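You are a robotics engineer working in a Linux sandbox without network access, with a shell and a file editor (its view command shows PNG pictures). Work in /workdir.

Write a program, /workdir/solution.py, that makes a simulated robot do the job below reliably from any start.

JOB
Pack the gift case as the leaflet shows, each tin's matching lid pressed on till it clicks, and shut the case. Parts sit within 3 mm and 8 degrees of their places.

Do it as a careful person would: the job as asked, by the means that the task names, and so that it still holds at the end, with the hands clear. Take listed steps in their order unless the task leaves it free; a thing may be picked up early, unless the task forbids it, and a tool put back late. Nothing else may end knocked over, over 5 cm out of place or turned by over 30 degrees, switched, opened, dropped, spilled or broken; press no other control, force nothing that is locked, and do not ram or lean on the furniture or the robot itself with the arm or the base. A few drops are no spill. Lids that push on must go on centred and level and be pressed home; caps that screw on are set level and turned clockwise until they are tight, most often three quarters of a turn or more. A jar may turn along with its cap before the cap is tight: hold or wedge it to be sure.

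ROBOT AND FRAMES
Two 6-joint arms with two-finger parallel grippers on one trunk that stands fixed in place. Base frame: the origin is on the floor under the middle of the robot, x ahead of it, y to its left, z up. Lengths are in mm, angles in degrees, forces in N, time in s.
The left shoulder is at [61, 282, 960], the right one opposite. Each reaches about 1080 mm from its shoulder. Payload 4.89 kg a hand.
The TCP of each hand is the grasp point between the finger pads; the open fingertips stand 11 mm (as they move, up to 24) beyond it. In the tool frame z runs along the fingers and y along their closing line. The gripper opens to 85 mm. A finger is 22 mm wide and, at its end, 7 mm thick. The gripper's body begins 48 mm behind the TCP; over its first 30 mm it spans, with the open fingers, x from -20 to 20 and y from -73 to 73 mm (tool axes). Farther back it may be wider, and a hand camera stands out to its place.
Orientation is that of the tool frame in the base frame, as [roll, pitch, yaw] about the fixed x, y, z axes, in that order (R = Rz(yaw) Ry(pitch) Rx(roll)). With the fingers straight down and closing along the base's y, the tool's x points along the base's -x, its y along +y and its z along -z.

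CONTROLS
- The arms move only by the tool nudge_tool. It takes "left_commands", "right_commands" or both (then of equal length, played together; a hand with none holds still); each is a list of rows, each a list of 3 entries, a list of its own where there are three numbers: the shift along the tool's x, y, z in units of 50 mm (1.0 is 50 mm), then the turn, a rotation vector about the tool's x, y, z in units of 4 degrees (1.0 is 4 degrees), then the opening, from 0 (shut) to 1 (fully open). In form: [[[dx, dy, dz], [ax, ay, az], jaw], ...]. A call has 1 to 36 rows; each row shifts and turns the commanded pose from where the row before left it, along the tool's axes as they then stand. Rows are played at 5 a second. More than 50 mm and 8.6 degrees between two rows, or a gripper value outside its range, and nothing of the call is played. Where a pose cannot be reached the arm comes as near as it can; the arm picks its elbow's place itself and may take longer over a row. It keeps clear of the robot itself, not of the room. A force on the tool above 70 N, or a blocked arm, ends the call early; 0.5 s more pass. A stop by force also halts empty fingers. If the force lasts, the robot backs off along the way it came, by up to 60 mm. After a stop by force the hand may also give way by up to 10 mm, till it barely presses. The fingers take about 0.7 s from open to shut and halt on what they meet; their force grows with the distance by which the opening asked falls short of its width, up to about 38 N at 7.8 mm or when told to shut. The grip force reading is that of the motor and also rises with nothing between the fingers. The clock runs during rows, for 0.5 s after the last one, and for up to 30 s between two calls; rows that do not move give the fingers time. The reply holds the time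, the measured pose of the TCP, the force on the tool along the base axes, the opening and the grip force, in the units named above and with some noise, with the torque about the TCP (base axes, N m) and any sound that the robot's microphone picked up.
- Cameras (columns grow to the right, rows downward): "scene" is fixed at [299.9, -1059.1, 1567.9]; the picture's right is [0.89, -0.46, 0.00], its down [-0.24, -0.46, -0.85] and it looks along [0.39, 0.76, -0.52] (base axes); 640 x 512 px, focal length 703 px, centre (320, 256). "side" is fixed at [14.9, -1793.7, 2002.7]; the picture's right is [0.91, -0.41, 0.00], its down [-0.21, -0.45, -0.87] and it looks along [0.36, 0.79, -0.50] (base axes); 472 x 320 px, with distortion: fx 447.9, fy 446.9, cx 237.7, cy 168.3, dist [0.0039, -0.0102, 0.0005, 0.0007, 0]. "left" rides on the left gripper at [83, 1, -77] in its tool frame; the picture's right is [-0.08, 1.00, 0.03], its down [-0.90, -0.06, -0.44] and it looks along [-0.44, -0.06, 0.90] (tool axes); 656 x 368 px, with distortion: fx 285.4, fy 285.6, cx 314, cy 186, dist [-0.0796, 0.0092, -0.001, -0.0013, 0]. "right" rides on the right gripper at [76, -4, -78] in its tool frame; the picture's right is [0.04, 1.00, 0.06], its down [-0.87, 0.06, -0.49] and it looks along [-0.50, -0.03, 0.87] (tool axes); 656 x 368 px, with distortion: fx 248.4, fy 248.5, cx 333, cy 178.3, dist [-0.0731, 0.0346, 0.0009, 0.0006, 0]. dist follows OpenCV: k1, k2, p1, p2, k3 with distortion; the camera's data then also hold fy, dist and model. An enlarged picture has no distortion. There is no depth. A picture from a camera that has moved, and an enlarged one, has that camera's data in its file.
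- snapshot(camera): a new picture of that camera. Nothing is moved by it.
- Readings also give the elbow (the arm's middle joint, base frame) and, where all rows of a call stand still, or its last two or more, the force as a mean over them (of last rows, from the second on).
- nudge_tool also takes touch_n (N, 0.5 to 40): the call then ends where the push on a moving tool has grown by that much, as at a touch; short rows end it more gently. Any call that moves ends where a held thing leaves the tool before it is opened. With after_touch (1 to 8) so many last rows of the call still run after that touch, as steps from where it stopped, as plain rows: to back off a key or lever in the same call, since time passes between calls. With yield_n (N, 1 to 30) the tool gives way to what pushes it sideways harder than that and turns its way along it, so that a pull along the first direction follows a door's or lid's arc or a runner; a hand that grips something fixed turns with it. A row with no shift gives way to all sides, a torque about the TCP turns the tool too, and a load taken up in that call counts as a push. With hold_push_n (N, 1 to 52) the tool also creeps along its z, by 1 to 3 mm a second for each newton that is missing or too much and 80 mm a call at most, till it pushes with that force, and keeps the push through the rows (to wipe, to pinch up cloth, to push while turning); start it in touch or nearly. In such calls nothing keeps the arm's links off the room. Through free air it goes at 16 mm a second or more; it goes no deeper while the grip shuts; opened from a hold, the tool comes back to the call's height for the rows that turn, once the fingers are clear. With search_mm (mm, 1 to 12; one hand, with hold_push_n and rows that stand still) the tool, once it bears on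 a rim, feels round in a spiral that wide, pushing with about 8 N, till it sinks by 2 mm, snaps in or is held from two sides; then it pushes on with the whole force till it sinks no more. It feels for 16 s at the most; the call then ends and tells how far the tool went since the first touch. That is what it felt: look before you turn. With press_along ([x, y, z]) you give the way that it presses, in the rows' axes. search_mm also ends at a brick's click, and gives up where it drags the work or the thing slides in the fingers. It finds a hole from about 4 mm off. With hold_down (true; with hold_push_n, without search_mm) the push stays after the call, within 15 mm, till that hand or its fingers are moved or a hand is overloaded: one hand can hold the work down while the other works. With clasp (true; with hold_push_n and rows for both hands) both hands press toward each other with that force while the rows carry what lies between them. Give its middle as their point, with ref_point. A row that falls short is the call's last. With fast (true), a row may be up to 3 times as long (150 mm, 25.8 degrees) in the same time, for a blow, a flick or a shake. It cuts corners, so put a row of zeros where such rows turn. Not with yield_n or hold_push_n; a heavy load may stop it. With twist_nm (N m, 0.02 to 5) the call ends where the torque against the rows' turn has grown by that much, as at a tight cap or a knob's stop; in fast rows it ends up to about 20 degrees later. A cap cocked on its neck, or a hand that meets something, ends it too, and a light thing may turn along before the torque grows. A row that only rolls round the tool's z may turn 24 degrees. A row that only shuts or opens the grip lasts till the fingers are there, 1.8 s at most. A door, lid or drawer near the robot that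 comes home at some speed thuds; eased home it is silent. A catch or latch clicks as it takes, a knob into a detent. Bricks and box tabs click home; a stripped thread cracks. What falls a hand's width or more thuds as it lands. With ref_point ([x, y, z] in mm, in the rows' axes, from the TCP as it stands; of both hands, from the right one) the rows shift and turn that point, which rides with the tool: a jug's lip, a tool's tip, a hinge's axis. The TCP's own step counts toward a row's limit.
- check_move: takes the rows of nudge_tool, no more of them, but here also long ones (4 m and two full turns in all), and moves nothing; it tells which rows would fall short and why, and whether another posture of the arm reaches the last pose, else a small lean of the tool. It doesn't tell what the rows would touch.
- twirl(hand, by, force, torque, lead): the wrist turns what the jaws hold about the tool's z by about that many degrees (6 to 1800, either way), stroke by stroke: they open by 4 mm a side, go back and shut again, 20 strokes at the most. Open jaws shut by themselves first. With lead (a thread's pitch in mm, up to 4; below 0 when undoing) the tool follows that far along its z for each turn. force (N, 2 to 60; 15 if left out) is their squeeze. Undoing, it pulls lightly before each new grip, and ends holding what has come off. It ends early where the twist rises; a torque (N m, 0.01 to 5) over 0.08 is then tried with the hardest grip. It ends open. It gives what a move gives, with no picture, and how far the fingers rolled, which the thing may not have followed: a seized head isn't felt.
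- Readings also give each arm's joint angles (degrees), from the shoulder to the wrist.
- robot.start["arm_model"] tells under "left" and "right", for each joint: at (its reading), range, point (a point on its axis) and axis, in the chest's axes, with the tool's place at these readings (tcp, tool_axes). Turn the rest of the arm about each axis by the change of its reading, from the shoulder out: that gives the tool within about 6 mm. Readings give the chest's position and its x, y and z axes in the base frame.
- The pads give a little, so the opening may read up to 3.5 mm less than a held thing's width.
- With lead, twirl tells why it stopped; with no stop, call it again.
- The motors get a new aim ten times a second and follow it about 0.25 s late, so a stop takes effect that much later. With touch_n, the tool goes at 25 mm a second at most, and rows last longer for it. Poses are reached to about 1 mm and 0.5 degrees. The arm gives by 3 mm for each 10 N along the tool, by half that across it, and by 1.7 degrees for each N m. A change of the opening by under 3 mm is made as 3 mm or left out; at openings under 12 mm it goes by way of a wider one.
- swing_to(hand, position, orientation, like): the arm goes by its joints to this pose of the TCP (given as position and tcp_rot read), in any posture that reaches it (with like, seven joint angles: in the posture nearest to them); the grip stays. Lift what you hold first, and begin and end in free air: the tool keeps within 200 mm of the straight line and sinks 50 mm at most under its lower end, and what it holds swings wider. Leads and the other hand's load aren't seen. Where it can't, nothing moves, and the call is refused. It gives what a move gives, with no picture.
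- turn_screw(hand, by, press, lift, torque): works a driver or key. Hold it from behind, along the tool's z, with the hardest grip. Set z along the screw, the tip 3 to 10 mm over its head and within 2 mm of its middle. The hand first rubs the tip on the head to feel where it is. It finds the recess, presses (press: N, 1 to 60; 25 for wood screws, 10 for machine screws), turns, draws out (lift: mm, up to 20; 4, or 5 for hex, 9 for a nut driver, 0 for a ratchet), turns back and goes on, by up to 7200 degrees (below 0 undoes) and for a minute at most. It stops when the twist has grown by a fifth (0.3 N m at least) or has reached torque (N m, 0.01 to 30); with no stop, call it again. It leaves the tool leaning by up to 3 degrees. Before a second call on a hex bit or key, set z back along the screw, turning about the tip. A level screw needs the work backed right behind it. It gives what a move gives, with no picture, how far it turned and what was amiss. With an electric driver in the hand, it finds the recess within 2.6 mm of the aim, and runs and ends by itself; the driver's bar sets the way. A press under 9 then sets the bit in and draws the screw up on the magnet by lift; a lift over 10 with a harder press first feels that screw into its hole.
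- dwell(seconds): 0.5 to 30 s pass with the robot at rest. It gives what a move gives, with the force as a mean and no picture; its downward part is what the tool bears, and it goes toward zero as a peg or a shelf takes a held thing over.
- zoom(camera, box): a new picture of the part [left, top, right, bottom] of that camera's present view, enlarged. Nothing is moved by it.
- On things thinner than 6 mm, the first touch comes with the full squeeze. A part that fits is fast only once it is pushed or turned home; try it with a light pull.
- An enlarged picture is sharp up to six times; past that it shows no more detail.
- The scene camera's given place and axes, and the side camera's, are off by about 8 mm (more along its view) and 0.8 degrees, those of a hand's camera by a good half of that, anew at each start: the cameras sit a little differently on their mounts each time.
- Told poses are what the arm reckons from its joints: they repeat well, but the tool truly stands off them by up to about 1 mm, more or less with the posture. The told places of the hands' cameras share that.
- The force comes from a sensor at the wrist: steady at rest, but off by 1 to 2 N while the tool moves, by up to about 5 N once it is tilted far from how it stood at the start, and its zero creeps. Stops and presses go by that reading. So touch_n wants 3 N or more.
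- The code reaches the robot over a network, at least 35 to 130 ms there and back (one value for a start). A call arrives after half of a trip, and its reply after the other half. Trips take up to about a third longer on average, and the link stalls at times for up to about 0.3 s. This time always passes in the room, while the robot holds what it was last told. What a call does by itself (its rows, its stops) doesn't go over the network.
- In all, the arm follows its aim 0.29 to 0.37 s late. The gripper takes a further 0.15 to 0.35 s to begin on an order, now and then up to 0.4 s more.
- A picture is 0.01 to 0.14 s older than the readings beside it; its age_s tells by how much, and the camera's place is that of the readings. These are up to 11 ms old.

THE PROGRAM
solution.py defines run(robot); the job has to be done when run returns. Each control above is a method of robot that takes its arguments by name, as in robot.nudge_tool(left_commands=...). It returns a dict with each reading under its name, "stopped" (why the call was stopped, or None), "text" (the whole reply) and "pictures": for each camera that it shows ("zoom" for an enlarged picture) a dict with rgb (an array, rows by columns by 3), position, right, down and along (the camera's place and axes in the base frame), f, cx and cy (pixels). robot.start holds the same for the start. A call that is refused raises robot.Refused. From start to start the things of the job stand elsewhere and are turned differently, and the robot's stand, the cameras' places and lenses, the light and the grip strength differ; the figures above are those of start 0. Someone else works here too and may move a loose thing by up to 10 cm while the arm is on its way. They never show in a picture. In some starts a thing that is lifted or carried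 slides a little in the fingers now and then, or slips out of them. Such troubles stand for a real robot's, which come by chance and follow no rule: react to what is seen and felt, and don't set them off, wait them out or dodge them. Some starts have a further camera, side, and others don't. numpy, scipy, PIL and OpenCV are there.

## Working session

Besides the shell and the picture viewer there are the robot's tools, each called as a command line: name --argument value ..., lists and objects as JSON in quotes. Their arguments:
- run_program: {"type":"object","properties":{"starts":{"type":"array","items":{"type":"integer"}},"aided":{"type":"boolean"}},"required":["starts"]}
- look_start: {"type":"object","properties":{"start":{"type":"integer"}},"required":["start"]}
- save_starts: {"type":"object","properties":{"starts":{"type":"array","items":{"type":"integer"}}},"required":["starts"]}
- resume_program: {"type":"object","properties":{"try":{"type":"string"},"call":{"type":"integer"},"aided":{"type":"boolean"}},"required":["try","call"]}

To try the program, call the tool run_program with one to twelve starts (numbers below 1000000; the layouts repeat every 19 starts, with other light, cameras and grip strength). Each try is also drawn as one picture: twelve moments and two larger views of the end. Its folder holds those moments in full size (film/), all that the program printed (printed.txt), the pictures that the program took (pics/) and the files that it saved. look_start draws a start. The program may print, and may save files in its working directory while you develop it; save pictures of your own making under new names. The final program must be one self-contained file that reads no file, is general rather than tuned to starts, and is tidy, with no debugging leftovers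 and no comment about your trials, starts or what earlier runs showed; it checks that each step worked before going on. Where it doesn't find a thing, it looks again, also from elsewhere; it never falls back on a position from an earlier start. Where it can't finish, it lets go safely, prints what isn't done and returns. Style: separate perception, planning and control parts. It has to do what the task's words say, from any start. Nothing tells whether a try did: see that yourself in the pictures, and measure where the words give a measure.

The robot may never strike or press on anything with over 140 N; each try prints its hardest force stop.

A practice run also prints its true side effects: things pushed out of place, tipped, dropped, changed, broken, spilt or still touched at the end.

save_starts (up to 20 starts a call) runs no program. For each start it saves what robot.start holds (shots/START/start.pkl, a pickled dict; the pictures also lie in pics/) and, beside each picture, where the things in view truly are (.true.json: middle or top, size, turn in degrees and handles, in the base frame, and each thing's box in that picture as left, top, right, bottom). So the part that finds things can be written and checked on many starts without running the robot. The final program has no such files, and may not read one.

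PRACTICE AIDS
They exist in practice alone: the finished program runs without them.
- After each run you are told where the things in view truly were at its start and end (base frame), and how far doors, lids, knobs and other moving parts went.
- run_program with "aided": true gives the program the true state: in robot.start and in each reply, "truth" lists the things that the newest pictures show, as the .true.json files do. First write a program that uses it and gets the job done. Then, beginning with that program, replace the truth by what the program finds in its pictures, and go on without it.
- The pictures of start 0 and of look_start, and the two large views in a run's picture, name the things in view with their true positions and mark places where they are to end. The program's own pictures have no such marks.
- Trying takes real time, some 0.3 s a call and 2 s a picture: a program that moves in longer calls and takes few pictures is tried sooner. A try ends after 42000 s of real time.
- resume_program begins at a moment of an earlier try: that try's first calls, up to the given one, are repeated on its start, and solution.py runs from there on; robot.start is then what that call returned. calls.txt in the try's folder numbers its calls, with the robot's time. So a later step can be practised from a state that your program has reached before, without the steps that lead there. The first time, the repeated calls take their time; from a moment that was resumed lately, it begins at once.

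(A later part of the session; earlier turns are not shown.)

```bash
cd /workdir && cat src/e_job.py
```

```text
# =============================================================================
# The job
# =============================================================================

SIDES = {"left": 1.0, "right": -1.0}
HIGH = 1080.0
# Places to look from, as x, y on the arm's own side, and tilt.
OVERVIEW = [(540.0, 450.0, 0.0), (790.0, 450.0, 0.0), (790.0, 150.0, 0.0), (540.0, 150.0, 0.0)]
OUTLOOK = [(720.0, 480.0, 25.0), (720.0, 260.0, 25.0), (720.0, 40.0, 25.0)]
FAR_LOOK, CLOSE_LOOK = 320.0, 215.0
PATCH = 235.0
AJAR = 20.0
PUSHES = (22.0, 36.0, 52.0)
DRAG_PUSH, TIPPING_PUSH = 5.0, 7.0
MOST_STEPS, MOST_TRIES = 16, 3


@contextmanager
def noting(subject):
    """Tell of trouble and go on."""
    try:
        yield
    except Trouble as trouble:
        print(f"{subject}: {trouble}.")


def high_pose(side, x, y, tilt):
    return frame([x, y * SIDES[side], HIGH], tool_rotation(0.0, tilt))


class Job:
    """Both arms at the bench."""

    def __init__(self, robot):
        self.arms = {side: Arm(robot, side) for side in SIDES}
        self.models = {side: arm.model for side, arm in self.arms.items()}
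        self.bench = None
        self.steps, self.mishaps, self.silences = Counter(), Counter(), Counter()
        self.is_shoved = self.is_shut = False

    # Moving and looking

    def rise(self, arm):
        way = plan_rise(arm.model, self.bench, arm.pose, arm.balls(), arm.load)
        if way[2] > 4.0:
            arm.move(shifted(arm.pose, way))

    def travel(self, arm, pose):
        if apart(arm.pose, pose) < 3.0 and np.abs(arm.pose - pose)[:3, :3].max() < 0.03:
            return
        way = [pose]
        if self.bench:
            self.rise(arm)
            way = route(arm.model, arm.pose, pose, arm.balls(), self.bench.surroundings())
        if not way:
            raise Trouble("the arm has no free way")
        arm.move(*way)

    def park(self, arm):
        self.travel(arm, high_pose(arm.side, *PARKING, 0.0))

    def go(self, arm, pose, opening):
        """Take one empty hand to a pose, with the other out of its way. It opens wider only once it is there."""
        for other in self.arms.values():
            if other is not arm:
                self.park(other)
        arm.set_opening(min(opening, arm.jaw * FULL_OPENING))
        self.travel(arm, pose)
        arm.set_opening(opening)

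    def pictures_from(self, arm, places):
        pictures = []
        for place in places:
            self.go(arm, high_pose(arm.side, *place), FULL_OPENING)
            pictures.append(arm.picture())
        return pictures

    def views_from(self, places):
        return [arm.camera.view(picture, arm.opening)
                for arm in self.arms.values() for picture in self.pictures_from(arm, places)]

    def views_of(self, point, part=None):
        """Two views of a point by the nearer arm; if a part is thought to be there, close ones that show its ends."""
        for arm in sorted(self.arms.values(), key=lambda arm: np.linalg.norm(point - arm.model.base)):
            distance, lean = (CLOSE_LOOK, 20.0) if part else (FAR_LOOK, -5.0)
            headings = heading_of(point - arm.model.base) + np.array([-45.0, 45.0])
            if part and abs(part.pose[2, 2]) < 0.5:
                headings = heading_of(part.pose[:3, 2]) + np.array([0.0, 180.0])
            views = []
            for heading in headings:
                pose = plan_look(arm.model, self.bench, point, distance, heading, lean)
                if pose is not None:
                    self.go(arm, pose, FULL_OPENING)
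                    views.append(arm.look_closely(point, part.size.max() / 2 + 35.0) if part else arm.look())
            if views:
                return views
        return []

    def views_of_case(self):
        return self.views_of(self.bench.case.pose[:3, 3]) or self.views_from(OVERVIEW)

    # Finding things

    def survey(self):
        """Find the case, read the leaflet and find the parts, which are listed in the leaflet's order of steps."""
        for arm in self.arms.values():
            arm.move(frame([*arm.pose[:2, 3], HIGH], FINGERS_DOWN))
        case, views = self.measure_case()
        match, reading = read_leaflet(views, case.table)
        if match < 0.75:
            views += self.views_from(OUTLOOK)
            match, reading = read_leaflet(views, case.table)
        if match < 0.45:
            raise Trouble("the leaflet could not be read")
        pockets, sheet = reading
        parts = [Part(kind, colour, case.scale, pockets[colour]) for kind in ("tin", "lid") for colour in COLOURS]
        parts += [Part("scoop", "wooden", case.scale, SLOT), Part("timer", "wooden", case.scale, TIMER_POCKET),
                  Part("infuser", "steel", case.scale, pockets["steel"])]
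        self.bench = Bench(case, sheet, parts, find_top(case, views))
        guesses = find_standing([part for part in parts if part.colour in HUES], self.bench, views)
        guesses |= find_standing([part for part in parts if part.colour in GREYS], self.bench, views)
        for part in parts:
            if part.pose is None:
                self.find(part, guesses[part])

    def measure_case(self):
        """Find the case, and with it how the cameras sit and see. Returns the case and the views."""
        pictures = {arm: [] for arm in self.arms.values()}
        for places, enough in ((OVERVIEW, 0.72), (OUTLOOK, 0.66)):
            views = {}
            for arm in pictures:
                pictures[arm] += self.pictures_from(arm, places)
                arm.camera.find_pads(pictures[arm], arm.opening)
                views[arm] = [arm.camera.view(picture, arm.opening) for picture in pictures[arm]]
            all_views = sum(views.values(), [])
            match, case = find_case([arm.camera for arm in views], all_views)
            if match > enough:
                case.cover_angle = cover_angle(case, all_views)
                for arm in views:
                    arm.camera.find_foam(case, views[arm])
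                return case, all_views
        raise Trouble("the case was not found")

    def find(self, part, near=None):
        """Look for a part patch by patch, outward from where it last was; every find is checked from close by."""
        bench = self.bench
        middle = next(pose for pose in (near, part.pose, bench.case.pose) if pose is not None)[:3, 3]
        spots = [middle, *carry(bench.top, lattice((*BENCH_SIZE / 2, 0.0), PATCH))]
        spots.sort(key=lambda spot: np.linalg.norm(spot - middle))
        part.pose = None
        search, finds = Search(part, bench), []
        for spot, enough in zip(spots, np.linspace(CERTAIN[part.kind], FOUND, len(spots))):
            views = self.views_of(spot)
            for _ in range(2 * bool(views)):
                match, guess = search.anywhere(views, square(spot, 0.65 * PATCH))
                if match < 0.5 * FOUND:
                    break
                finds.append(self.inspect(part, guess))
                search.ruled_out.append(guess)
                if best(finds)[0] > enough:
                    break
            if best(finds)[0] > enough:
                part.pose = best(finds)[1]
                return

    def inspect(self, part, guess):
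        """The match and the pose of a sought part from close views of a guess, whose colours are less sure."""
        part.pose = guess
        try:
            views = self.views_of(guess[:3, 3], part)
        finally:
            part.pose = None
        search = Search(part, self.bench, colour_weight=0.5)
        match, pose = search.anywhere(views, square(guess[:3, 3], 20.0)) if views else best([])
        return match, pose if pose is None else right_way_up(part, pose, views, search.solids)

    def shows(self, part, match):
        """Whether a match speaks for a part. One that is missed and then found time and again is just hard to see."""
        return match > PRESENT * 0.75 ** np.clip(self.mishaps[part] - 1, 0, 3)

    def is_there(self, part, views, spread=RESTING):
        """Whether a part is where it is thought to be, as far as can be seen. If it shows, note just where."""
        screens = self.bench.screens(part)
        if share_in_sight(part, part.pose, views, screens) < 0.25:
            return True
        match, pose = fit_part(part, part.pose, views, screens, spread)
        if self.shows(part, match):
            part.pose = pose
        return self.shows(part, match)

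    def check_part(self, arm, part, spread=RESTING):
        if not self.is_there(part, [arm.look()], spread):
            raise Trouble("it is not where it should be")

    def check_case(self, views, solids, reach, turn):
        """See that the case is within reach and turn of where it is thought to be, and note just where."""
        unmoved, moved = refit_case(self.bench, views, solids), refit_case(self.bench, views, solids, reach, turn)
        match, pose = moved if moved[0] > 1.15 * unmoved[0] else unmoved
        if match < 0.35:
            raise Trouble("the case is not where it should be")
        self.bench.move_case(pose)

    def review(self):
        """Look over the case; what no longer sits in it is to be packed again."""
        case, views = self.bench.case, self.views_of_case()
        self.check_case(views, [], 130.0, 40.0)
        uppermost = {part.pocket: part for part in self.bench.parts if part.packed}
        for part in uppermost.values():
            if not (self.is_there(part, views) and case.seats(part)):
                self.find(part)
                part.packed = part.pose is not None and case.seats(part)

    # Handling things

    def take(self, part, plan):
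        arm, pick = self.arms[plan.side], plan.pick
        grasp = np.linalg.inv(part.pose) @ pick.tool
        self.go(arm, pick.hover, pick.opening)
        self.check_part(arm, part)
        tool = part.pose @ grasp
        arm.settle(shifted(tool, pick.way), 1.5)
        arm.feel(tool)
        self.check_part(arm, part, UNMOVED)
        if apart(arm.pose, tool) > 3.5:
            raise Trouble("the fingers did not come down round it")
        held = np.linalg.inv(plan.hold)
        held[::2, 3] = (np.linalg.inv(arm.pose) @ part.pose)[::2, 3]
        arm.grip(part, np.linalg.inv(held))
        return arm

    def bring(self, arm, goal):
        """Carry the load to just under a pose in free air."""
        hover = shifted(arm.pose, plan_rise(arm.model, self.bench, arm.pose, arm.balls(), arm.load))
        poses = plan_carry(arm.model, self.bench, arm.load, arm.balls(), arm.pose, hover, goal)
        if poses is None:
            raise Trouble("the arm has no free way")
        arm.move(*poses)

    def fit_in(self, arm):
        """Carry the load over its seat, line it up by sight, lower it until it rests and let go."""
        bench, part = self.bench, arm.load
        depth = {"lid": 10.0, "scoop": SLOT_DEPTH}.get(part.kind, POCKET_DEPTH) * part.scale
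        play, misses = LID_PLAY * (part.kind == "lid"), 0
        for _ in range(5):
            raised = shifted(bench.case.seat(part), 3.0 * UP)
            place = access(arm.model, bench, part, alike(part, raised), arm.hold)
            if not place or misses == 2:
                break
            self.bring(arm, place.hover)
            turn, view = np.linalg.inv(raised) @ place.tool @ np.linalg.inv(arm.hold), arm.look()
            match, hold = measure_hold(part, arm.pose, arm.hold, view, misses > 0)
            if not self.shows(part, match):
                raise Trouble("it hangs askew in the fingers")
            arm.hold = hold
            load = Solid(arm.pose @ np.linalg.inv(hold), part.size + 3.0, part.is_round)
            self.check_case([view], [load], 8.0 * self.is_shoved, 2.0 * self.is_shoved)
            tool = bench.case.seat(part) @ turn @ hold
            if np.linalg.norm((tool - arm.pose)[:2, 3]) > 4.0 or angle_between(tool[:3, 2], arm.pose[:3, 2]) > 4.0:
                continue
            arm.insert(tool, depth)
            highest = tool[2, 3] + play + depth / 4
            self.is_shoved = arm.pose[2, 3] > highest
            if highest < arm.pose[2, 3] < tool[2, 3] + depth + 2.5:
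                arm.feel_round()
            if tool[2, 3] - 4.5 < arm.pose[2, 3] < highest:
                arm.release()
                part.pose = shifted(bench.case.seat(part), UP * play)
                arm.move(shifted(arm.pose, place.way))
                return self.check_part(arm, part)
            arm.move(shifted(arm.pose, UP * (tool[2, 3] + depth + CARRY_GAP - arm.pose[2, 3])))
            misses += 1
        raise Trouble("it does not go into its place")

    def let_down(self, arm):
        """Lower the load until it rests and let go. A lid on its edge is first tipped toward its open side."""
        part = arm.load
        pose = arm.pose @ np.linalg.inv(arm.hold)
        arm.feel(shifted(arm.pose, UP * (self.bench.case.table + part.half_height(pose) - pose[2, 3] - 6.0)), 3.0)
        if part.kind == "lid" and abs(pose[2, 2]) < 0.5:
            arm.push_down(TIPPING_PUSH, -TIPPING * pose[:3, 2] * [1.0, 1.0, 0.0])
        arm.release()
        self.rise(arm)

    def withdraw(self):
        """After a mishap: set down what is held and take the hands up into free air."""
        for arm in self.arms.values():
            with noting("Carrying aside"):
                place = arm.load and plan_rest(arm.model, self.bench, arm.load, arm.hold)
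                if place:
                    self.bring(arm, place.hover)
            with noting("Letting go"):
                if arm.load:
                    self.let_down(arm)
            with noting("Backing out"):
                self.rise(arm)

    def touch(self, stroke):
        """Set shut fingertips on the stroke's first point. Returns the arm."""
        if not stroke:
            raise DeadEnd("no hand can get at it")
        arm = self.arms[stroke.side]
        self.go(arm, stroke.tools[0], 0.0)
        if not (arm.feel(shifted(stroke.tools[1], 4.0 * UP)) or arm.feel(shifted(stroke.tools[1], -6.0 * UP), 2.0)):
            raise Trouble("the fingers did not meet it")
        return arm

    def press(self, point, height, solids, sound):
        """Come down on a point from a height and press ever harder. Returns whether the sound was heard."""
        present = {side: arm.pose for side, arm in self.arms.items()}
        stroke = plan_touch(self.models, self.bench, point, [UP * height, np.zeros(3)], solids, present)
        arm = self.touch(stroke)
        is_down = apart(arm.pose, stroke.tools[1]) < 7.0
        for force in PUSHES if is_down else ():
            arm.push_down(force)
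            if self.heard(sound):
                break
        arm.move(stroke.tools[0])
        if not is_down:
            raise Trouble("it stands too high")
        return self.heard(sound)

    def press_home(self, lid):
        """Press a lid until it clicks. One that sits level and stays silent time and again is home already."""
        top = carry(lid.pose, UP * lid.size[2] / 2)
        if not self.press(top, 25.0, [*self.bench.uprights(), *self.bench.others(lid)], "snap"):
            self.silences[lid] += 1
            if self.silences[lid] < MOST_TRIES:
                raise Trouble("it does not click home")
            print(f"The {lid} was pressed down hard, but no click was heard.")

    def listen(self):
        for arm in self.arms.values():
            arm.sounds = ""

    def heard(self, sound):
        return any(sound in arm.sounds for arm in self.arms.values())

    def drag(self, part):
        """Draw a part that no grip can get at into the open with a fingertip."""
        stroke = plan_drag(self.models, self.bench, part, {side: arm.pose for side, arm in self.arms.items()})
        arm = self.touch(stroke)
        shift = (stroke.tools[2] - stroke.tools[1])[:3, 3]
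        arm.push_down(DRAG_PUSH, shift)
        part.pose = shifted(part.pose, shift)
        self.rise(arm)
        self.find(part)

    # The steps of the job

    def advance(self, part):
        """Take a part one step on: to a better spot on the bench, to its seat, or home if it is a lid."""
        bench = self.bench
        if part.pose is None:
            raise DeadEnd("it is not to be found")
        if bench.case.seats(part):
            if part.kind == "lid":
                self.press_home(part)
            part.packed = True
            return
        packing = plan_packing(self.models, bench, part)
        plan = packing or plan_relay(self.models, bench, part)
        if not plan:
            return self.drag(part)
        self.listen()
        arm = self.take(part, plan)
        if packing:
            return self.fit_in(arm)
        self.bring(arm, plan.place.hover)
        self.let_down(arm)
        self.check_part(arm, part)

    def pack(self, part):
        """Work on a part until it is packed or there is no getting on. After a mishap it is looked for anew."""
        while not part.packed and self.steps[part] < MOST_STEPS:
            self.steps[part] += 1
            try:
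                self.advance(part)
            except Trouble as trouble:
                print(f"The {part}: {trouble}.")
                self.mishaps[part] += 1
                self.withdraw()
                if isinstance(trouble, DeadEnd):
                    return
                with noting(f"Looking for the {part}"):
                    self.find(part)
                    self.review()

    def lead_cover(self):
        """Lead the cover down by its upper edge."""
        stroke = plan_shutting(self.models, self.bench, 72.0) or plan_shutting(self.models, self.bench, 50.0)
        if not stroke:
            raise Trouble("it is out of reach")
        arm = self.arms[stroke.side]
        arm.set_opening(FULL_OPENING)
        self.go(arm, stroke.tools[0], FULL_OPENING)
        if arm.feel(stroke.tools[1]):
            arm.move(stroke.tools[0])
            raise Trouble("the fingers met something on their way")
        arm.play(list(stroke.tools[2:]))

    def shut(self):
        """Bring the cover down, press it until its catch takes, and see that it stays down."""
        case = self.bench.case
        self.listen()
        with noting("The cover"):
            if case.cover_angle > AJAR:
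                self.lead_cover()
            self.press(case.at(0.0, 24.0 - CASE_SIZE[1] / 2, COVER_DEPTH)[:3, 3], 70.0, [self.bench.sheet], "click")
        views = self.views_of_case()
        with noting("The case"):
            if not self.heard("click"):
                self.check_case(views, [], 130.0, 40.0)
        case.cover_angle = cover_angle(case, views)
        self.is_shut = case.cover_angle < 3.0 and self.heard("click")

    def do(self):
        self.survey()
        parts = self.bench.parts
        for _ in range(MOST_TRIES):
            for part in parts:
                if part.kind != "lid" or any(tin.packed and tin.pocket == part.pocket for tin in parts):
                    self.pack(part)
            self.review()
            if all(part.packed for part in parts):
                break
            for part in parts:
                if part.pose is None:
                    self.find(part)
        for _ in range(MOST_TRIES):
            if all(part.packed for part in parts) and not self.is_shut:
                self.shut()

    def undone(self):
        if not self.bench:
            return ["nothing is packed"]
        loose = [f"the {part} is not packed" for part in self.bench.parts if not part.packed]
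        return loose if self.is_shut else [*loose, "the case is not shut"]


def run(robot):
    job = Job(robot)
    with noting("The job"):
        job.do()
    if job.bench:
        job.withdraw()
    for arm in job.arms.values():
        with noting("Parking"):
            job.park(arm)
    print("Not done: " + "; ".join(job.undone()) + "." if job.undone() else "The case is packed and shut.")
```

```bash
cd /workdir && cat src/b_view3.py src/b_view4.py
```

```text
# The match from which a part counts as still there, as found in a search, and as found beyond doubt.
PRESENT, FOUND = 0.3, 0.36
CERTAIN = {"tin": 0.45, "lid": 0.56, "infuser": 0.45, "timer": 0.42, "scoop": 0.38}
# How far a part's pose may be off along and about the base's axes.
UNMOVED = (0.7, 0.7, 0.2, 0.0, 0.0, 1.0)
RESTING = (3.0, 3.0, 0.2, 0.0, 0.0, 5.0)
LEVEL = (2.0, 2.0, 2.0, 0.0, 0.0, 5.0)
ANYHOW = (2.0, 2.0, 2.0, 8.0, 8.0, 8.0)
SWELLING = 0.025
# Round parts are drums (radius, low, high) with rings (radius, z) on their ends. Side on, a chamfer adds to them.
DRUMS = {"tin": [(23.0, -21.5, 21.2)], "lid": [(25.5, -6.0, 4.5)], "infuser": [(23.0, -18.0, 21.8)],
         "timer": [(12.0, 20.0, 24.6), (12.0, -24.6, -20.0)]}
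SIDE_ON = DRUMS | {"tin": [(23.0, -21.5, 22.7)], "lid": [(25.5, -6.0, 5.6)]}
RINGS = {"tin": [(19.7, 23.0)], "lid": [(20.6, 6.0), (23.4, -6.0)], "infuser": [(22.0, 22.0)], "timer": []}
FINE_SIGHT = 280.0
SCOOP_HALF = [(8.0, -9.0), (16.0, -4.0), (16.0, 9.0), (13.0, 9.0), (13.0, -2.5), (7.0, -6.0)]
SCOOP_PROFILE = np.array(SCOOP_HALF + [(-y, z) for y, z in SCOOP_HALF[::-1]] + SCOOP_HALF[:1])
SCOOP_EDGES = np.concatenate([chain([(-60, y, z), (60, y, z)], 12.0) for y, z in SCOOP_PROFILE[1:]]
                             + [chain([(x, y, z) for y, z in SCOOP_PROFILE], 7.0) for x in (-60, 60)])


def scoop_outline(eye):
    """Those edges of the scoop that none of its faces hides."""
    middle = SCOOP_EDGES.mean(1)[:, None]
    ray = eye - middle
    corner = (SCOOP_PROFILE[:-1] - middle[..., 1:]) @ [1, -1j]
    face, sight = np.diff(SCOOP_PROFILE, axis=0) @ [1, 1j], ray[..., 1:] @ [1, 1j]
    on_ray, on_face = np.array([(corner * face).imag, (corner * sight).imag]) / ((sight.conj() * face).imag + 1e-9)
    hit = (on_ray > 1e-4) & (on_face > 0) & (on_face < 1) & (np.abs(middle[..., 0] + on_ray * ray[..., 0]) < 60)
    return SCOOP_EDGES[~hit.any(1)]


def end_rings(part, eye):
    """The rings on the end of a round part that faces the eye."""
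    return [ring(radius, z) * part.scale for radius, z in RINGS[part.kind] if unit(eye - UP * z)[2] * np.sign(z) > 0.3]


def part_outline(part, eye):
    """The edges of a part that show from the eye, both in the part's frame."""
    if not part.is_round:
        return scoop_outline(eye / part.scale) * part.scale
    rings = end_rings(part, eye)
    drums = SIDE_ON[part.kind] if abs(unit(eye - UP * part.size[2] / 2)[2]) < 0.25 else DRUMS[part.kind]
    pieces = [drum(*shape, eye / part.scale) * part.scale for shape in drums]
    return np.concatenate(pieces + rings * bool(part.kind != "lid" or np.linalg.norm(eye) < FINE_SIGHT))


def part_hull(part):
    """Points all over a part's outside, in its frame."""
    points = lattice((1.0, 1.0, 1.0), 1.0)
    if part.is_round:
        points[:, :2] = unit(points[:, :2])
    else:
        points = np.concatenate([points * [share, 1.0, 1.0] for share in (0.33, 0.67, 1.0)])
    return np.unique(points, axis=0) * part.size / 2


def part_rotations(part, is_level):
    """The ways in which a part may be turned, level or else askew; of a round one, those with its top not down."""
    if part.is_round:
        rotations = turned("yz", [(lean, heading) for lean in range(0, 91, 15) for heading in
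                                  np.linspace(0.0, 360.0, 1 + round(23 * np.sin(np.radians(lean))), endpoint=False)])
    else:
        rotations = turned("xyz", list(itertools.product((0, -50, 50, 180), range(-24, 25, 8), range(0, 180, 6))))
    return rotations[(rotations[:, 2, 2] > 0.999) == is_level]


def part_surface(part):
    """Patches of a part's surface as (points, normals, colour), in the part's frame."""
    radius, top = PART_SIZE[part.kind][1] / 2, PART_SIZE[part.kind][2] / 2
    around = ring(1.0, 0.0, count=12).mean(1)

    def wall(heights, colour, inset=0.0):
        return [((around * (radius - inset) + UP * z) * part.scale, around, colour) for z in heights]

    def end(side, colour):
        return [((around * radius * 0.6 + UP * side * top) * part.scale, UP * side, colour)]

    if part.kind == "tin":
        return wall((0.0, 13.0, 17.0), part.colour) + end(1, "foil") + end(-1, part.colour)
    if part.kind == "lid":
        return wall((0.0,), part.colour) + end(1, part.colour) + end(-1, part.colour)
    if part.kind == "infuser":
        return wall((0.0,), "foil") + end(1, "steel") + end(-1, "foil")
    if part.kind == "timer":
        return wall((-12.0,), "sand", 9.0) + end(1, "wooden") + end(-1, "wooden")
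    spine = np.linspace([-54.0, 0.0, 1.0], [54.0, 0.0, 1.0], 12) * part.scale
    return [(spine, normal, "wooden") for normal in np.roll(around[::3], 1, axis=1)]


def colour_match(part, pose, views, solids):
    """How far the part's surface in sight has the colours that it should have; each colour counts alike."""
    agreeing, total = Counter(), Counter()
    for view, (points, normals, colour) in itertools.product(views, part_surface(part)):
        points = carry(pose, points)
        facing = np.sum(unit(view.eye - points) * (normals @ pose[:3, :3].T), 1)
        weight = np.maximum(facing - 0.15, 0.0) * view.sees(points, solids)
        agreeing[colour] += weight @ sample(view.likeness(colour), view.project(points))
        total[colour] += weight.sum()
    return np.prod([(agreeing[colour] + 0.2) / (total[colour] + 0.5) for colour in total]) ** (1 / len(total))


def shown_outlines(part, pose, views, solids):
    return [view.shown(part_outline(part, carry(np.linalg.inv(pose), view.eye)), pose, solids) for view in views]


def share_in_sight(part, pose, views, solids):
    return max(view.sees(carry(pose, part_hull(part)), solids).mean() for view in views)


def fit_part(part, pose, views, solids, spread, pivot=None):
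    """Refine a part's pose, which may change by spread along and about the pivot's axes. Returns match and pose.

    The outline may swell or shrink a little, since edges that lie close together are easily mixed up.
    """
    pivot = frame(pose[:3, 3]) if pivot is None else pivot
    within = np.linalg.inv(pivot) @ pose
    shifts = lattice(2.0 * np.array(spread[:3]), 1.2) @ pivot[:3, :3].T
    _, pose = best_of(lambda eye: part_outline(part, eye), pose[None], shifts, views, 0.7)
    pivot = pose @ np.linalg.inv(within)
    to_cameras = np.linalg.inv([view.pose for view in views])

    def placed(step):
        return stepped(pivot, step) @ within @ np.diag([1.0 + step[6], 1.0 + step[6], 1.0, 1.0])

    step = fit(views, shown_outlines(part, pose, views, solids), lambda step: to_cameras @ placed(step),
               np.array([*spread, SWELLING * part.is_round]), 1.2)
    outlines = shown_outlines(part, placed(step), views, solids)
    match = np.sqrt(support(views, outlines, placed(step)) * alignment(views, outlines, placed(step)))
    return match, stepped(pivot, step) @ within


def best(hits):
    return max(hits, key=lambda hit: hit[0], default=(0.0, None))


def promise(part, places, views):
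    """For each place, how much of the part's colour and how many edges the views show around it."""
    total, seen = np.zeros((2, len(places)))
    for view in views:
        blur = 0.3 * part.size[1] * view.pixels_per_mm(np.append(view.eye[:2], places[0, 2]))
        edges = np.maximum(np.linalg.norm(view.clear_edges, axis=2) - 0.4, 0.0)
        colour, edges = (cv2.GaussianBlur(image, (0, 0), blur) for image in (view.likeness(part.colour), edges))
        pixels = view.project(places)
        total += sample(colour * edges / (edges + 0.03) * view.open, pixels)
        seen += sample(view.open, pixels)
    return total / (seen + 0.5)


def square(middle, reach):
    return middle[:2, None] + [-reach, reach]


def grid_over(region, height, step):
    axes = [np.arange(low, high, step) for low, high in region[:2]]
    return np.stack(np.meshgrid(*axes, height, indexing="ij"), -1)[:, :, 0]


class Search:
    """The search for one part among the things whose places are known."""

    def __init__(self, part, bench, colour_weight=1.0):
        self.part, self.bench, self.colour_weight = part, bench, colour_weight
        self.table, self.solids = bench.case.table, bench.screens(part)
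        grid = grid_over(bench.region, self.table, 2.0)
        relief = np.max([thing.height_over(grid) for thing in [bench.case, *bench.others(part, True)]], axis=0)
        self.corner, self.relief = grid[0, 0, :2], cv2.erode(relief.astype(np.float32), np.ones((3, 3)))
        self.ruled_out = []

    def heights(self, points):
        """How far above the bench a thing comes to rest at the points."""
        cells = (points[..., :2] - self.corner) / 2.0
        return sample(self.relief, cells[..., ::-1], cv2.INTER_NEAREST)

    def tiles(self, places, views, most=6000):
        """The promising ones of the places in groups, each with the nearest views that show it."""
        scores = promise(self.part, places, views) * (self.bench.inset(places) > -20.0)
        for pose in self.ruled_out:
            scores[np.linalg.norm(places[:, :2] - pose[:2, 3], axis=1) < 20.0] = 0.0
        likeliest = np.argsort(-scores)[:most]
        places = places[likeliest[scores[likeliest] > 0.15 * scores.max()]]
        for tile in np.unique(places[:, :2] // 50.0, axis=0):
            group = places[np.all(places[:, :2] // 50.0 == tile, axis=1)]
            near = [view for view in views if view.sees(group).mean() > 0.2]
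            if near:
                yield group, sorted(near, key=lambda view: np.linalg.norm(view.eye - group.mean(0)))[:4]

    def try_out(self, rotations, places, views):
        """The best rough score and pose among the rotations at the places."""
        score, pose = best_of(lambda eye: part_outline(self.part, eye), frame(places.mean(0), rotations),
                              places - places.mean(0), views, 2.0)
        return score * max(colour_match(self.part, pose @ flip, views, self.solids) for flip in FLIPS), pose, views

    def refine(self, hits, spread):
        """The best match and pose that the rough hits lead to; one that is mostly out of sight counts for less."""
        refined = []
        for (_, guess, views), flip in itertools.product(sorted(hits, key=lambda hit: -hit[0])[:6], FLIPS):
            match, pose = fit_part(self.part, guess @ flip, views, self.solids, spread)
            match *= ramp(colour_match(self.part, pose, views, self.solids), 0.05, 0.6) ** self.colour_weight
            refined.append((match * ramp(share_in_sight(self.part, pose, views, self.solids), 0.0, 0.55), pose))
        return best(refined)

    def on_bench(self, rest, views, region):
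        """The best match and pose for the part resting so on the bench, or the other way up."""
        headings = np.arange(0.0, 1.0 if self.part.is_round and rest[2, 2] > 0.5 else 180.0, 6.0)
        places = grid_over(region, self.table + self.part.half_height(rest), 4.0).reshape(-1, 3)
        foot = ring(0.4 * self.part.size.min(), 0.0, count=6)[:, 0]
        places = places[self.heights(places[:, None] + foot).max(1) < 1.0]
        tiles = self.tiles(places, views, 180000 // len(headings)) if len(places) else []
        return self.refine([self.try_out(turned("z", headings[:, None]) @ rest, *tile) for tile in tiles], RESTING)

    def on_things(self, is_level, views, region):
        """The best match and pose for the part lying in the case or on other things, level or else askew."""
        part = self.part
        places = grid_over(region, self.table, 4.0 if part.is_round else 6.0).reshape(-1, 3)
        around = self.heights(places[:, None] + lattice((0.5 * part.size.max(),) * 2 + (0.0,), part.size.max() / 6.1))
        places[:, 2] += (around.mean(1) + around.max(1) + part.size[2]) / 2
        places, hits = places[around.max(1) > 1.0], []
        for group, near in self.tiles(places, views) if len(places) else []:
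            tries = []
            for rotation in part_rotations(part, is_level):
                points = group[:, None] + part_hull(part) @ rotation.T
                rested = group + UP * (self.table + self.heights(points) - points[..., 2]).max(1)[:, None]
                sunk = rested[:, None] - UP * np.arange(-2.0, 9.0 if part.kind == "lid" else 3.0, 4.0)[:, None]
                tries.append(self.try_out(rotation[None], sunk.reshape(-1, 3), near))
            hits += sorted(tries, key=lambda hit: -hit[0])[:3]
        return self.refine(hits, LEVEL if is_level else ANYHOW)

    def anywhere(self, views, region):
        """The best match and pose for the part, however it lies; the likelier ways count for more."""
        hits = [self.on_bench(turned("y", lean), views, region) for lean in (0.0, 90.0)]
        hits += [self.on_things(is_level, views, region) for is_level in (True, False)]
        return hits[np.argmax(np.array([match for match, _ in hits]) * [1.0, 1.0, 0.95, 0.85])]


def find_standing(parts, bench, views):
    """Place those of the parts that clearly stand on the bench. Returns the best guesses for all of them.

    Where two are found in one place, the better match keeps it.
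    """
    def search(part):
        return Search(part, bench).on_bench(np.eye(3), views, bench.region)

    hits, guesses = {part: search(part) for part in parts}, {}
    for part in sorted(parts, key=lambda part: -hits[part][0]):
        match, pose = hits[part]
        if match and any(other.distance(pose[:3, 3]) < 10.0 for other in bench.others(part)):
            match, pose = search(part)
        if match > FOUND:
            part.pose = pose if pose[2, 2] > 0.0 else pose @ OVERTURN
        guesses[part] = pose
    return guesses


# The leaflet, measured in the millimetres of its picture of the case from above.
SHEET_SIZE = np.array([780.0, 590.0, 12.0])
SHEET_MIDDLE = np.array([-240.0, 168.0, 0.0])
SHEET_FOOT = -122.0
SHEET_LEAN = 55.0
INKS = {"blue": "blue", "yellow": "ochre", "red": "red", "green": "green"}


def blobs(view, colour):
    """The rays to the patches of a colour, and the patches' sizes in pixels."""
    _, _, stats, centres = cv2.connectedComponentsWithStats((view.likeness(colour) > 0.4).astype(np.uint8))
    areas = stats[:, cv2.CC_STAT_AREA]
    compact = (areas > 25) & (areas < 4000) & (areas > 0.5 * stats[:, 2] * stats[:, 3])
    return list(zip(view.rays(centres)[compact], np.sqrt(areas[compact])))


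def leaflet_guesses(view, table, colours):
    """Frames, scales and pockets with which patches of the colours would be lids in the leaflet's plan."""
    layouts = np.array(list(itertools.permutations(POCKETS, len(colours))))
    centred = layouts - layouts.mean(1, keepdims=True)
    rotations = turned("xz", [(SHEET_LEAN, yaw) for yaw in range(-150, -29, 3)])
    for patches in itertools.product(*(blobs(view, colour) for colour in colours)):
        rays, sizes = (np.array(column) for column in zip(*patches))
        if sizes.max() > 1.8 * sizes.min() or np.ptp(rays, axis=0).max() * view.focal[0] > 5.0 * sizes.max():
            continue
        local = rays @ rotations
        flat = local[..., :2] / np.maximum(-local[..., 2:], 0.05)
        spots = (flat - flat.mean(1, keepdims=True))[:, None]
        gain = np.maximum(np.sum(spots * centred, (2, 3)) / np.sum(centred ** 2, (1, 2)), 1e-9)
        misses = np.abs(spots / gain[..., None, None] - centred).max((2, 3))
        for layout in np.flatnonzero(misses.min(0) < 5.0):
            turn = np.argmin(misses[:, layout])
            rotation, size = rotations[turn], gain[turn, layout]
            middle = rotation @ np.append(flat[turn].mean(0) - size * layouts[layout].mean(0), -1.0)
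            distance = (table - view.eye[2]) / (middle[2] + rotation[2, 1] * SHEET_FOOT * size)
            yield frame(view.eye + middle * distance, rotation), size * distance, layouts[layout]


def read_leaflet(views, table):
    """The match, and the pocket of each colour together with the sheet, from the plan on the leaflet."""
    scoop = [(x, y) for x in np.arange(-50, 51, 20) + SLOT[0] for y in (SLOT[1] - 7, SLOT[1] + 7)]
    readings = []
    for view in views:
        for pose, scale, layout in leaflet_guesses(view, table, INKS.values()):
            def mean_at(image, spots):
                points = carry(pose, np.pad(spots, ((0, 0), (0, 1))) * scale)
                return sample(image * view.open, view.project(points)).mean()

            def greyness(pocket):
                return mean_at(view.likeness("foil") * view.rgb[..., 1], ring(10.0, 0.0, pocket)[:, 0, :2])

            pockets = dict(zip(INKS, map(tuple, layout.tolist())))
            pockets["steel"], pockets["white"] = sorted(set(POCKETS) - set(pockets.values()), key=greyness)
            foam = mean_at(view.rgb[..., 1], [(-33.0, 25.0), (33.0, 25.0)]) + 1.0
            steel, white = greyness(pockets["steel"]) + 1.0, greyness(pockets["white"])
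            match = (mean_at(view.likeness("ochre"), scoop + [TIMER_POCKET] * 4) * (0.35 < scale < 0.8)
                     * ramp(steel / foam, 1.2, 1.5) * ramp(white / steel, 1.05, 1.2))
            readings.append((match, (pockets, Solid(pose @ frame(SHEET_MIDDLE * scale), SHEET_SIZE * scale))))
    return best(readings)
```

```bash
cd /workdir && cat exp/rd.py exp/wrap.py exp/ins.py exp/mk; ls runs | tail -30
```

```text
"""replay pictures of a logged run"""
from dev import *
import pickle
class Run:
    def __init__(s,name):
        s.d=glob.glob('/workdir/runs/'+name)[0]; s.ev=pickle.load(open(s.d+'/ev.pkl','rb'))
        s.fs=sorted([f for f in glob.glob(s.d+'/pics/*.png') if '/000_' not in f],key=lambda f:int(f.split('/')[-1].split('_')[0]))
    def get(s,n):
        e=pickle.loads(s.ev[n-1]); pic=data.picture(s.fs[n-1]); cam=HandCamera(pic,e['tool']); cam.told=e['told']; cam.mount[:]=e['mount']; cam.foam[:]=e['foam']
        e['view']=cam.view(pic,e['opening']); e['pic']=pic; b=e['bench']
        if b:
            e['bench']=Bench(Case(**b['case']),Solid(**b['sheet']),[Part(**p) for p in b['parts']],b['top'] if 'top' in b else np.load('/workdir/exp/tops.npy')[int(s.d.split('start')[-1])%19]); e['P']={str(p):p for p in e['bench'].parts}
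        return e
    def lines(s): return open(s.d+'/log.txt').read().split('\n')
def show(ims,cols):
    ims=list(ims); h=max(i.shape[0] for i in ims); w=max(i.shape[1] for i in ims)
    ims=[np.pad(i,((0,h-i.shape[0]),(0,w-i.shape[1]),(0,0))) for i in ims]
    while len(ims)%cols: ims.append(ims[0]*0)
    cv2.imwrite('/workdir/view/m.png',np.vstack([np.hstack(ims[j:j+cols]) for j in range(0,len(ims),cols)]))
if __name__=='__main__':
    r=Run(sys.argv[1]); print(len(r.ev),len(r.fs)); ims=[]
    for n in map(int,sys.argv[3:]):
        im=cv2.imread(r.fs[n-1]); cv2.putText(im,str(n),(5,20),0,.7,(255,0,255),2); ims.append(im)
    show(ims,int(sys.argv[2]))


# ---- dev logging (not part of the solution)
import pickle as _pk, time as _time, functools as _ft
np.set_printoptions(precision=1, suppress=True, linewidth=200)
_LOG = []; _EV = []; _S = dict(npic=0, ncall=0, job=None, truth=None)
def _log(*a): _LOG.append('%d/%d ' % (_S['ncall'], _S['npic']) + ' '.join('%.2f' % x if isinstance(x, float) else str(x) for x in a))
def _d(a, b):
    s = np.linalg.inv(a) @ b
    return np.r_[s[:3, 3], Rotation.from_matrix(s[:3, :3]).as_rotvec(degrees=True)]
def _after(owner, name, fn):
    old = owner[name] if isinstance(owner, dict) else getattr(owner, name)
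    def new(*a, **k):
        r = old(*a, **k); fn(r, *a, **k); return r
    owner.__setitem__(name, new) if isinstance(owner, dict) else setattr(owner, name, new)
def _before(owner, name, fn):
    old = getattr(owner, name)
    def new(*a, **k):
        fn(*a, **k); return old(*a, **k)
    setattr(owner, name, new)
class _Robot:
    def __init__(self, r): self.r = r; self.start = r.start; self.Refused = r.Refused
    def zoom(self, camera, box): return self.snapshot(camera, box)
    def snapshot(self, camera, box=None):
        r = self.r.zoom(camera=camera, box=box) if box else self.r.snapshot(camera=camera); _S['truth'] = r.get('truth'); _S['npic'] += 1; _S['ncall'] += 1
        if _time.time() - _S.setdefault('t0', _time.time()) > _G.get('_LIMIT', 3600): raise _Abort()
        job = _S['job']; arm = job.arms[camera]
        _EV.append(_pk.dumps(dict(call=_S['ncall'], box=box, tag=_S.get('tag'), side=camera, tool=arm.pose, opening=arm.opening, truth=r.get('truth'), load=arm.load and str(arm.load), hold=arm.hold,
            mount=arm.camera.mount, foam=arm.camera.foam, told=arm.camera.told, bench=job.bench and dict(case=vars(job.bench.case), sheet=vars(job.bench.sheet), parts=[vars(p) for p in job.bench.parts], top=job.bench.top))))
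        return r
    def nudge_tool(self, **k):
        r = self.r.nudge_tool(**k); _S['ncall'] += 1
        side = 'left' if 'left_commands' in k else 'right'; rows = k.pop(side + '_commands')
        _log('   ', side[0], len(rows), *['%s=%s' % (a[:5], b) for a, b in k.items() if a != 'press_along'], np.array(r[side + '_position']), 'F', np.array(r[side + '_wrist_force']), 'w', r[side + '_opening'], (r['stopped'] or '')[:45], r.get('heard', ''))
        return r
_G = globals()
_after(Job, '__init__', lambda r, job, robot: _S.update(job=job))
_after(_G, 'calibrate', lambda r, case, *a: _log('calibrate', float(r), case.pose[:3, 3], case.scale))
_after(_G, 'cover_angle', lambda r, *a: _log('cover', float(r)))
_after(_G, 'read_leaflet', lambda r, *a: _log('leaflet', float(r[0])))
for _n in ('on_bench', 'on_things'): _after(Search, _n, lambda r, s, *a, n=_n: _log(n, s.part, float(r[0]), r[1] is not None and r[1][:3, 3], r[1] is not None and r[1][:3, 2]))
_after(_G, 'measure_hold', lambda r, part, tool, hold, *a: _log('hold', part, float(r[0]), np.linalg.inv(r[1])[:3, 3] - np.linalg.inv(hold)[:3, 3], _d(r[1], hold)[3:]))
_after(_G, 'refit_case', lambda r, bench, *a: (len(a) < 3 or a[2]) and _log('case', float(r[0]), r[1][:3, 3] - bench.case.pose[:3, 3], '%.2f' % _d(bench.case.pose, r[1])[5]))
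import sys as _sys
_after(_G, 'fit_part', lambda r, part, pose, *a, **k: _sys._getframe(2).f_code.co_name in dir(Job) and _log('seen', _sys._getframe(2).f_code.co_name, part, float(r[0]), r[1][:3, 3] - pose[:3, 3], _d(pose, r[1])[3:]))
_before(Job, 'take', lambda job, part, plan: _log('TAKE', part, plan.side, part.pose[:3, 3], np.array(tool_angles(plan.pick.tool)), 'way', plan.pick.way, 'to', plan.place.tool[:3, 3], 'cost', round(plan.cost)))
class _Abort(BaseException): pass
def _trouble(e, *a):
    _log('TROUBLE', *a); _S['nt'] = _S.get('nt', 0) + 1
    if _S['nt'] > _G.get('_MAXT', 5): raise _Abort()
_before(Trouble, '__init__', _trouble)
for _n in ('review', 'shut', 'drag', 'find', 'withdraw'): _before(Job, _n, lambda job, *a, n=_n: _log(n.upper(), *a[:1]))
_run = run
def run(robot):
    t = _time.time()
    try: _run(_Robot(robot))
    except _Abort: print('dev abort')
    finally:
        open('log.txt', 'w').write('\n'.join(_LOG) + '\n'); _pk.dump(_EV, open('ev.pkl', 'wb'))
        print('calls', _S['ncall'], 'pics', _S['npic'], 'real %.0f cpu %.0f mem %d' % (_time.time() - t, _time.process_time(), __import__('resource').getrusage(0).ru_maxrss // 1024))
"""insertion depths and hold changes from logs"""
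import re,glob,sys,numpy as np
from collections import defaultdict
np.set_printoptions(precision=1,suppress=True,linewidth=200)
H=defaultdict(list); D=defaultdict(list); N=defaultdict(list)
v=lambda s:np.array(s.split(),float)
for f in sorted(sum((glob.glob('/workdir/runs/%s*/log.txt'%p) for p in sys.argv[1:]),[])):
    L=open(f).read().split('\n')
    for i,l in enumerate(L):
        m=re.match(r'\S+ hold \w+ (\w+) (\S+) \[(.*?)\] \[(.*?)\]',l)
        if not m: continue
        H[m[1]].append(np.r_[v(m[3]),v(m[4])[1]]); t=[]
        for k in L[i+1:i+10]:
            if ' hold ' in k or 'TROUBLE' in k: break
            q=re.match(r'\S+\s+[lr] \d+ (touch=\S+ )?\[(.*?)\] F \[(.*?)\]',k)
            if q: t.append((bool(q[1]),v(q[2]),v(q[3])))
            if sum(a for a,*_ in t)==2: D[m[1]].append((t[-2][1][2]-t[-1][1][2]-3,f.split('/')[-2][9:]+':'+l.split()[0],np.linalg.norm((t[-1][1]-t[-2][1])[:2]),np.linalg.norm((t[-1][2]-t[-2][2])[:2]),len(t)-2)); break
for k in H:
    h=np.array(H[k]); d=np.array([x[0] for x in D[k]]); print(k,len(h),'median',np.median(h,0),'abs90',np.percentile(abs(h),90,axis=0),'depth %.1f'%np.median(d),'drift,F,settles',np.mean([x[2:] for x in D[k]],0),['%.1f@%s'%x[:2] for x in D[k] if x[0]<np.median(d)-4])
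    print('   big',*h[(abs(h)>[1.6,1,3,3]).any(1)])
#!/bin/bash
# mk RATE layouts...
export OMP_NUM_THREADS=1 OPENBLAS_NUM_THREADS=1; cd /workdir/exp; r=$1; shift; a=("$@"); n=$(( (${#a[@]}+1)/2 ))
python mock.py $r ${a[@]:0:n} > /tmp/a.txt 2>&1 & python mock.py $r ${a[@]:n} > /tmp/b.txt 2>&1; wait; cat /tmp/a.txt /tmp/b.txt | cut -c1-${W:-330}
020_start43
020_start44
020_start52
021_start39
022_start34
023_start30
024_start45
024_start46
024_start47
024_start48
024_start49
024_start50
024_start51
024_start54
025_start55
025_start56
025_start57
025_start58
025_start59
025_start60
025_start62
025_start73
026_start61
026_start63
026_start64
026_start65
026_start66
026_start67
026_start68
026_start71
```

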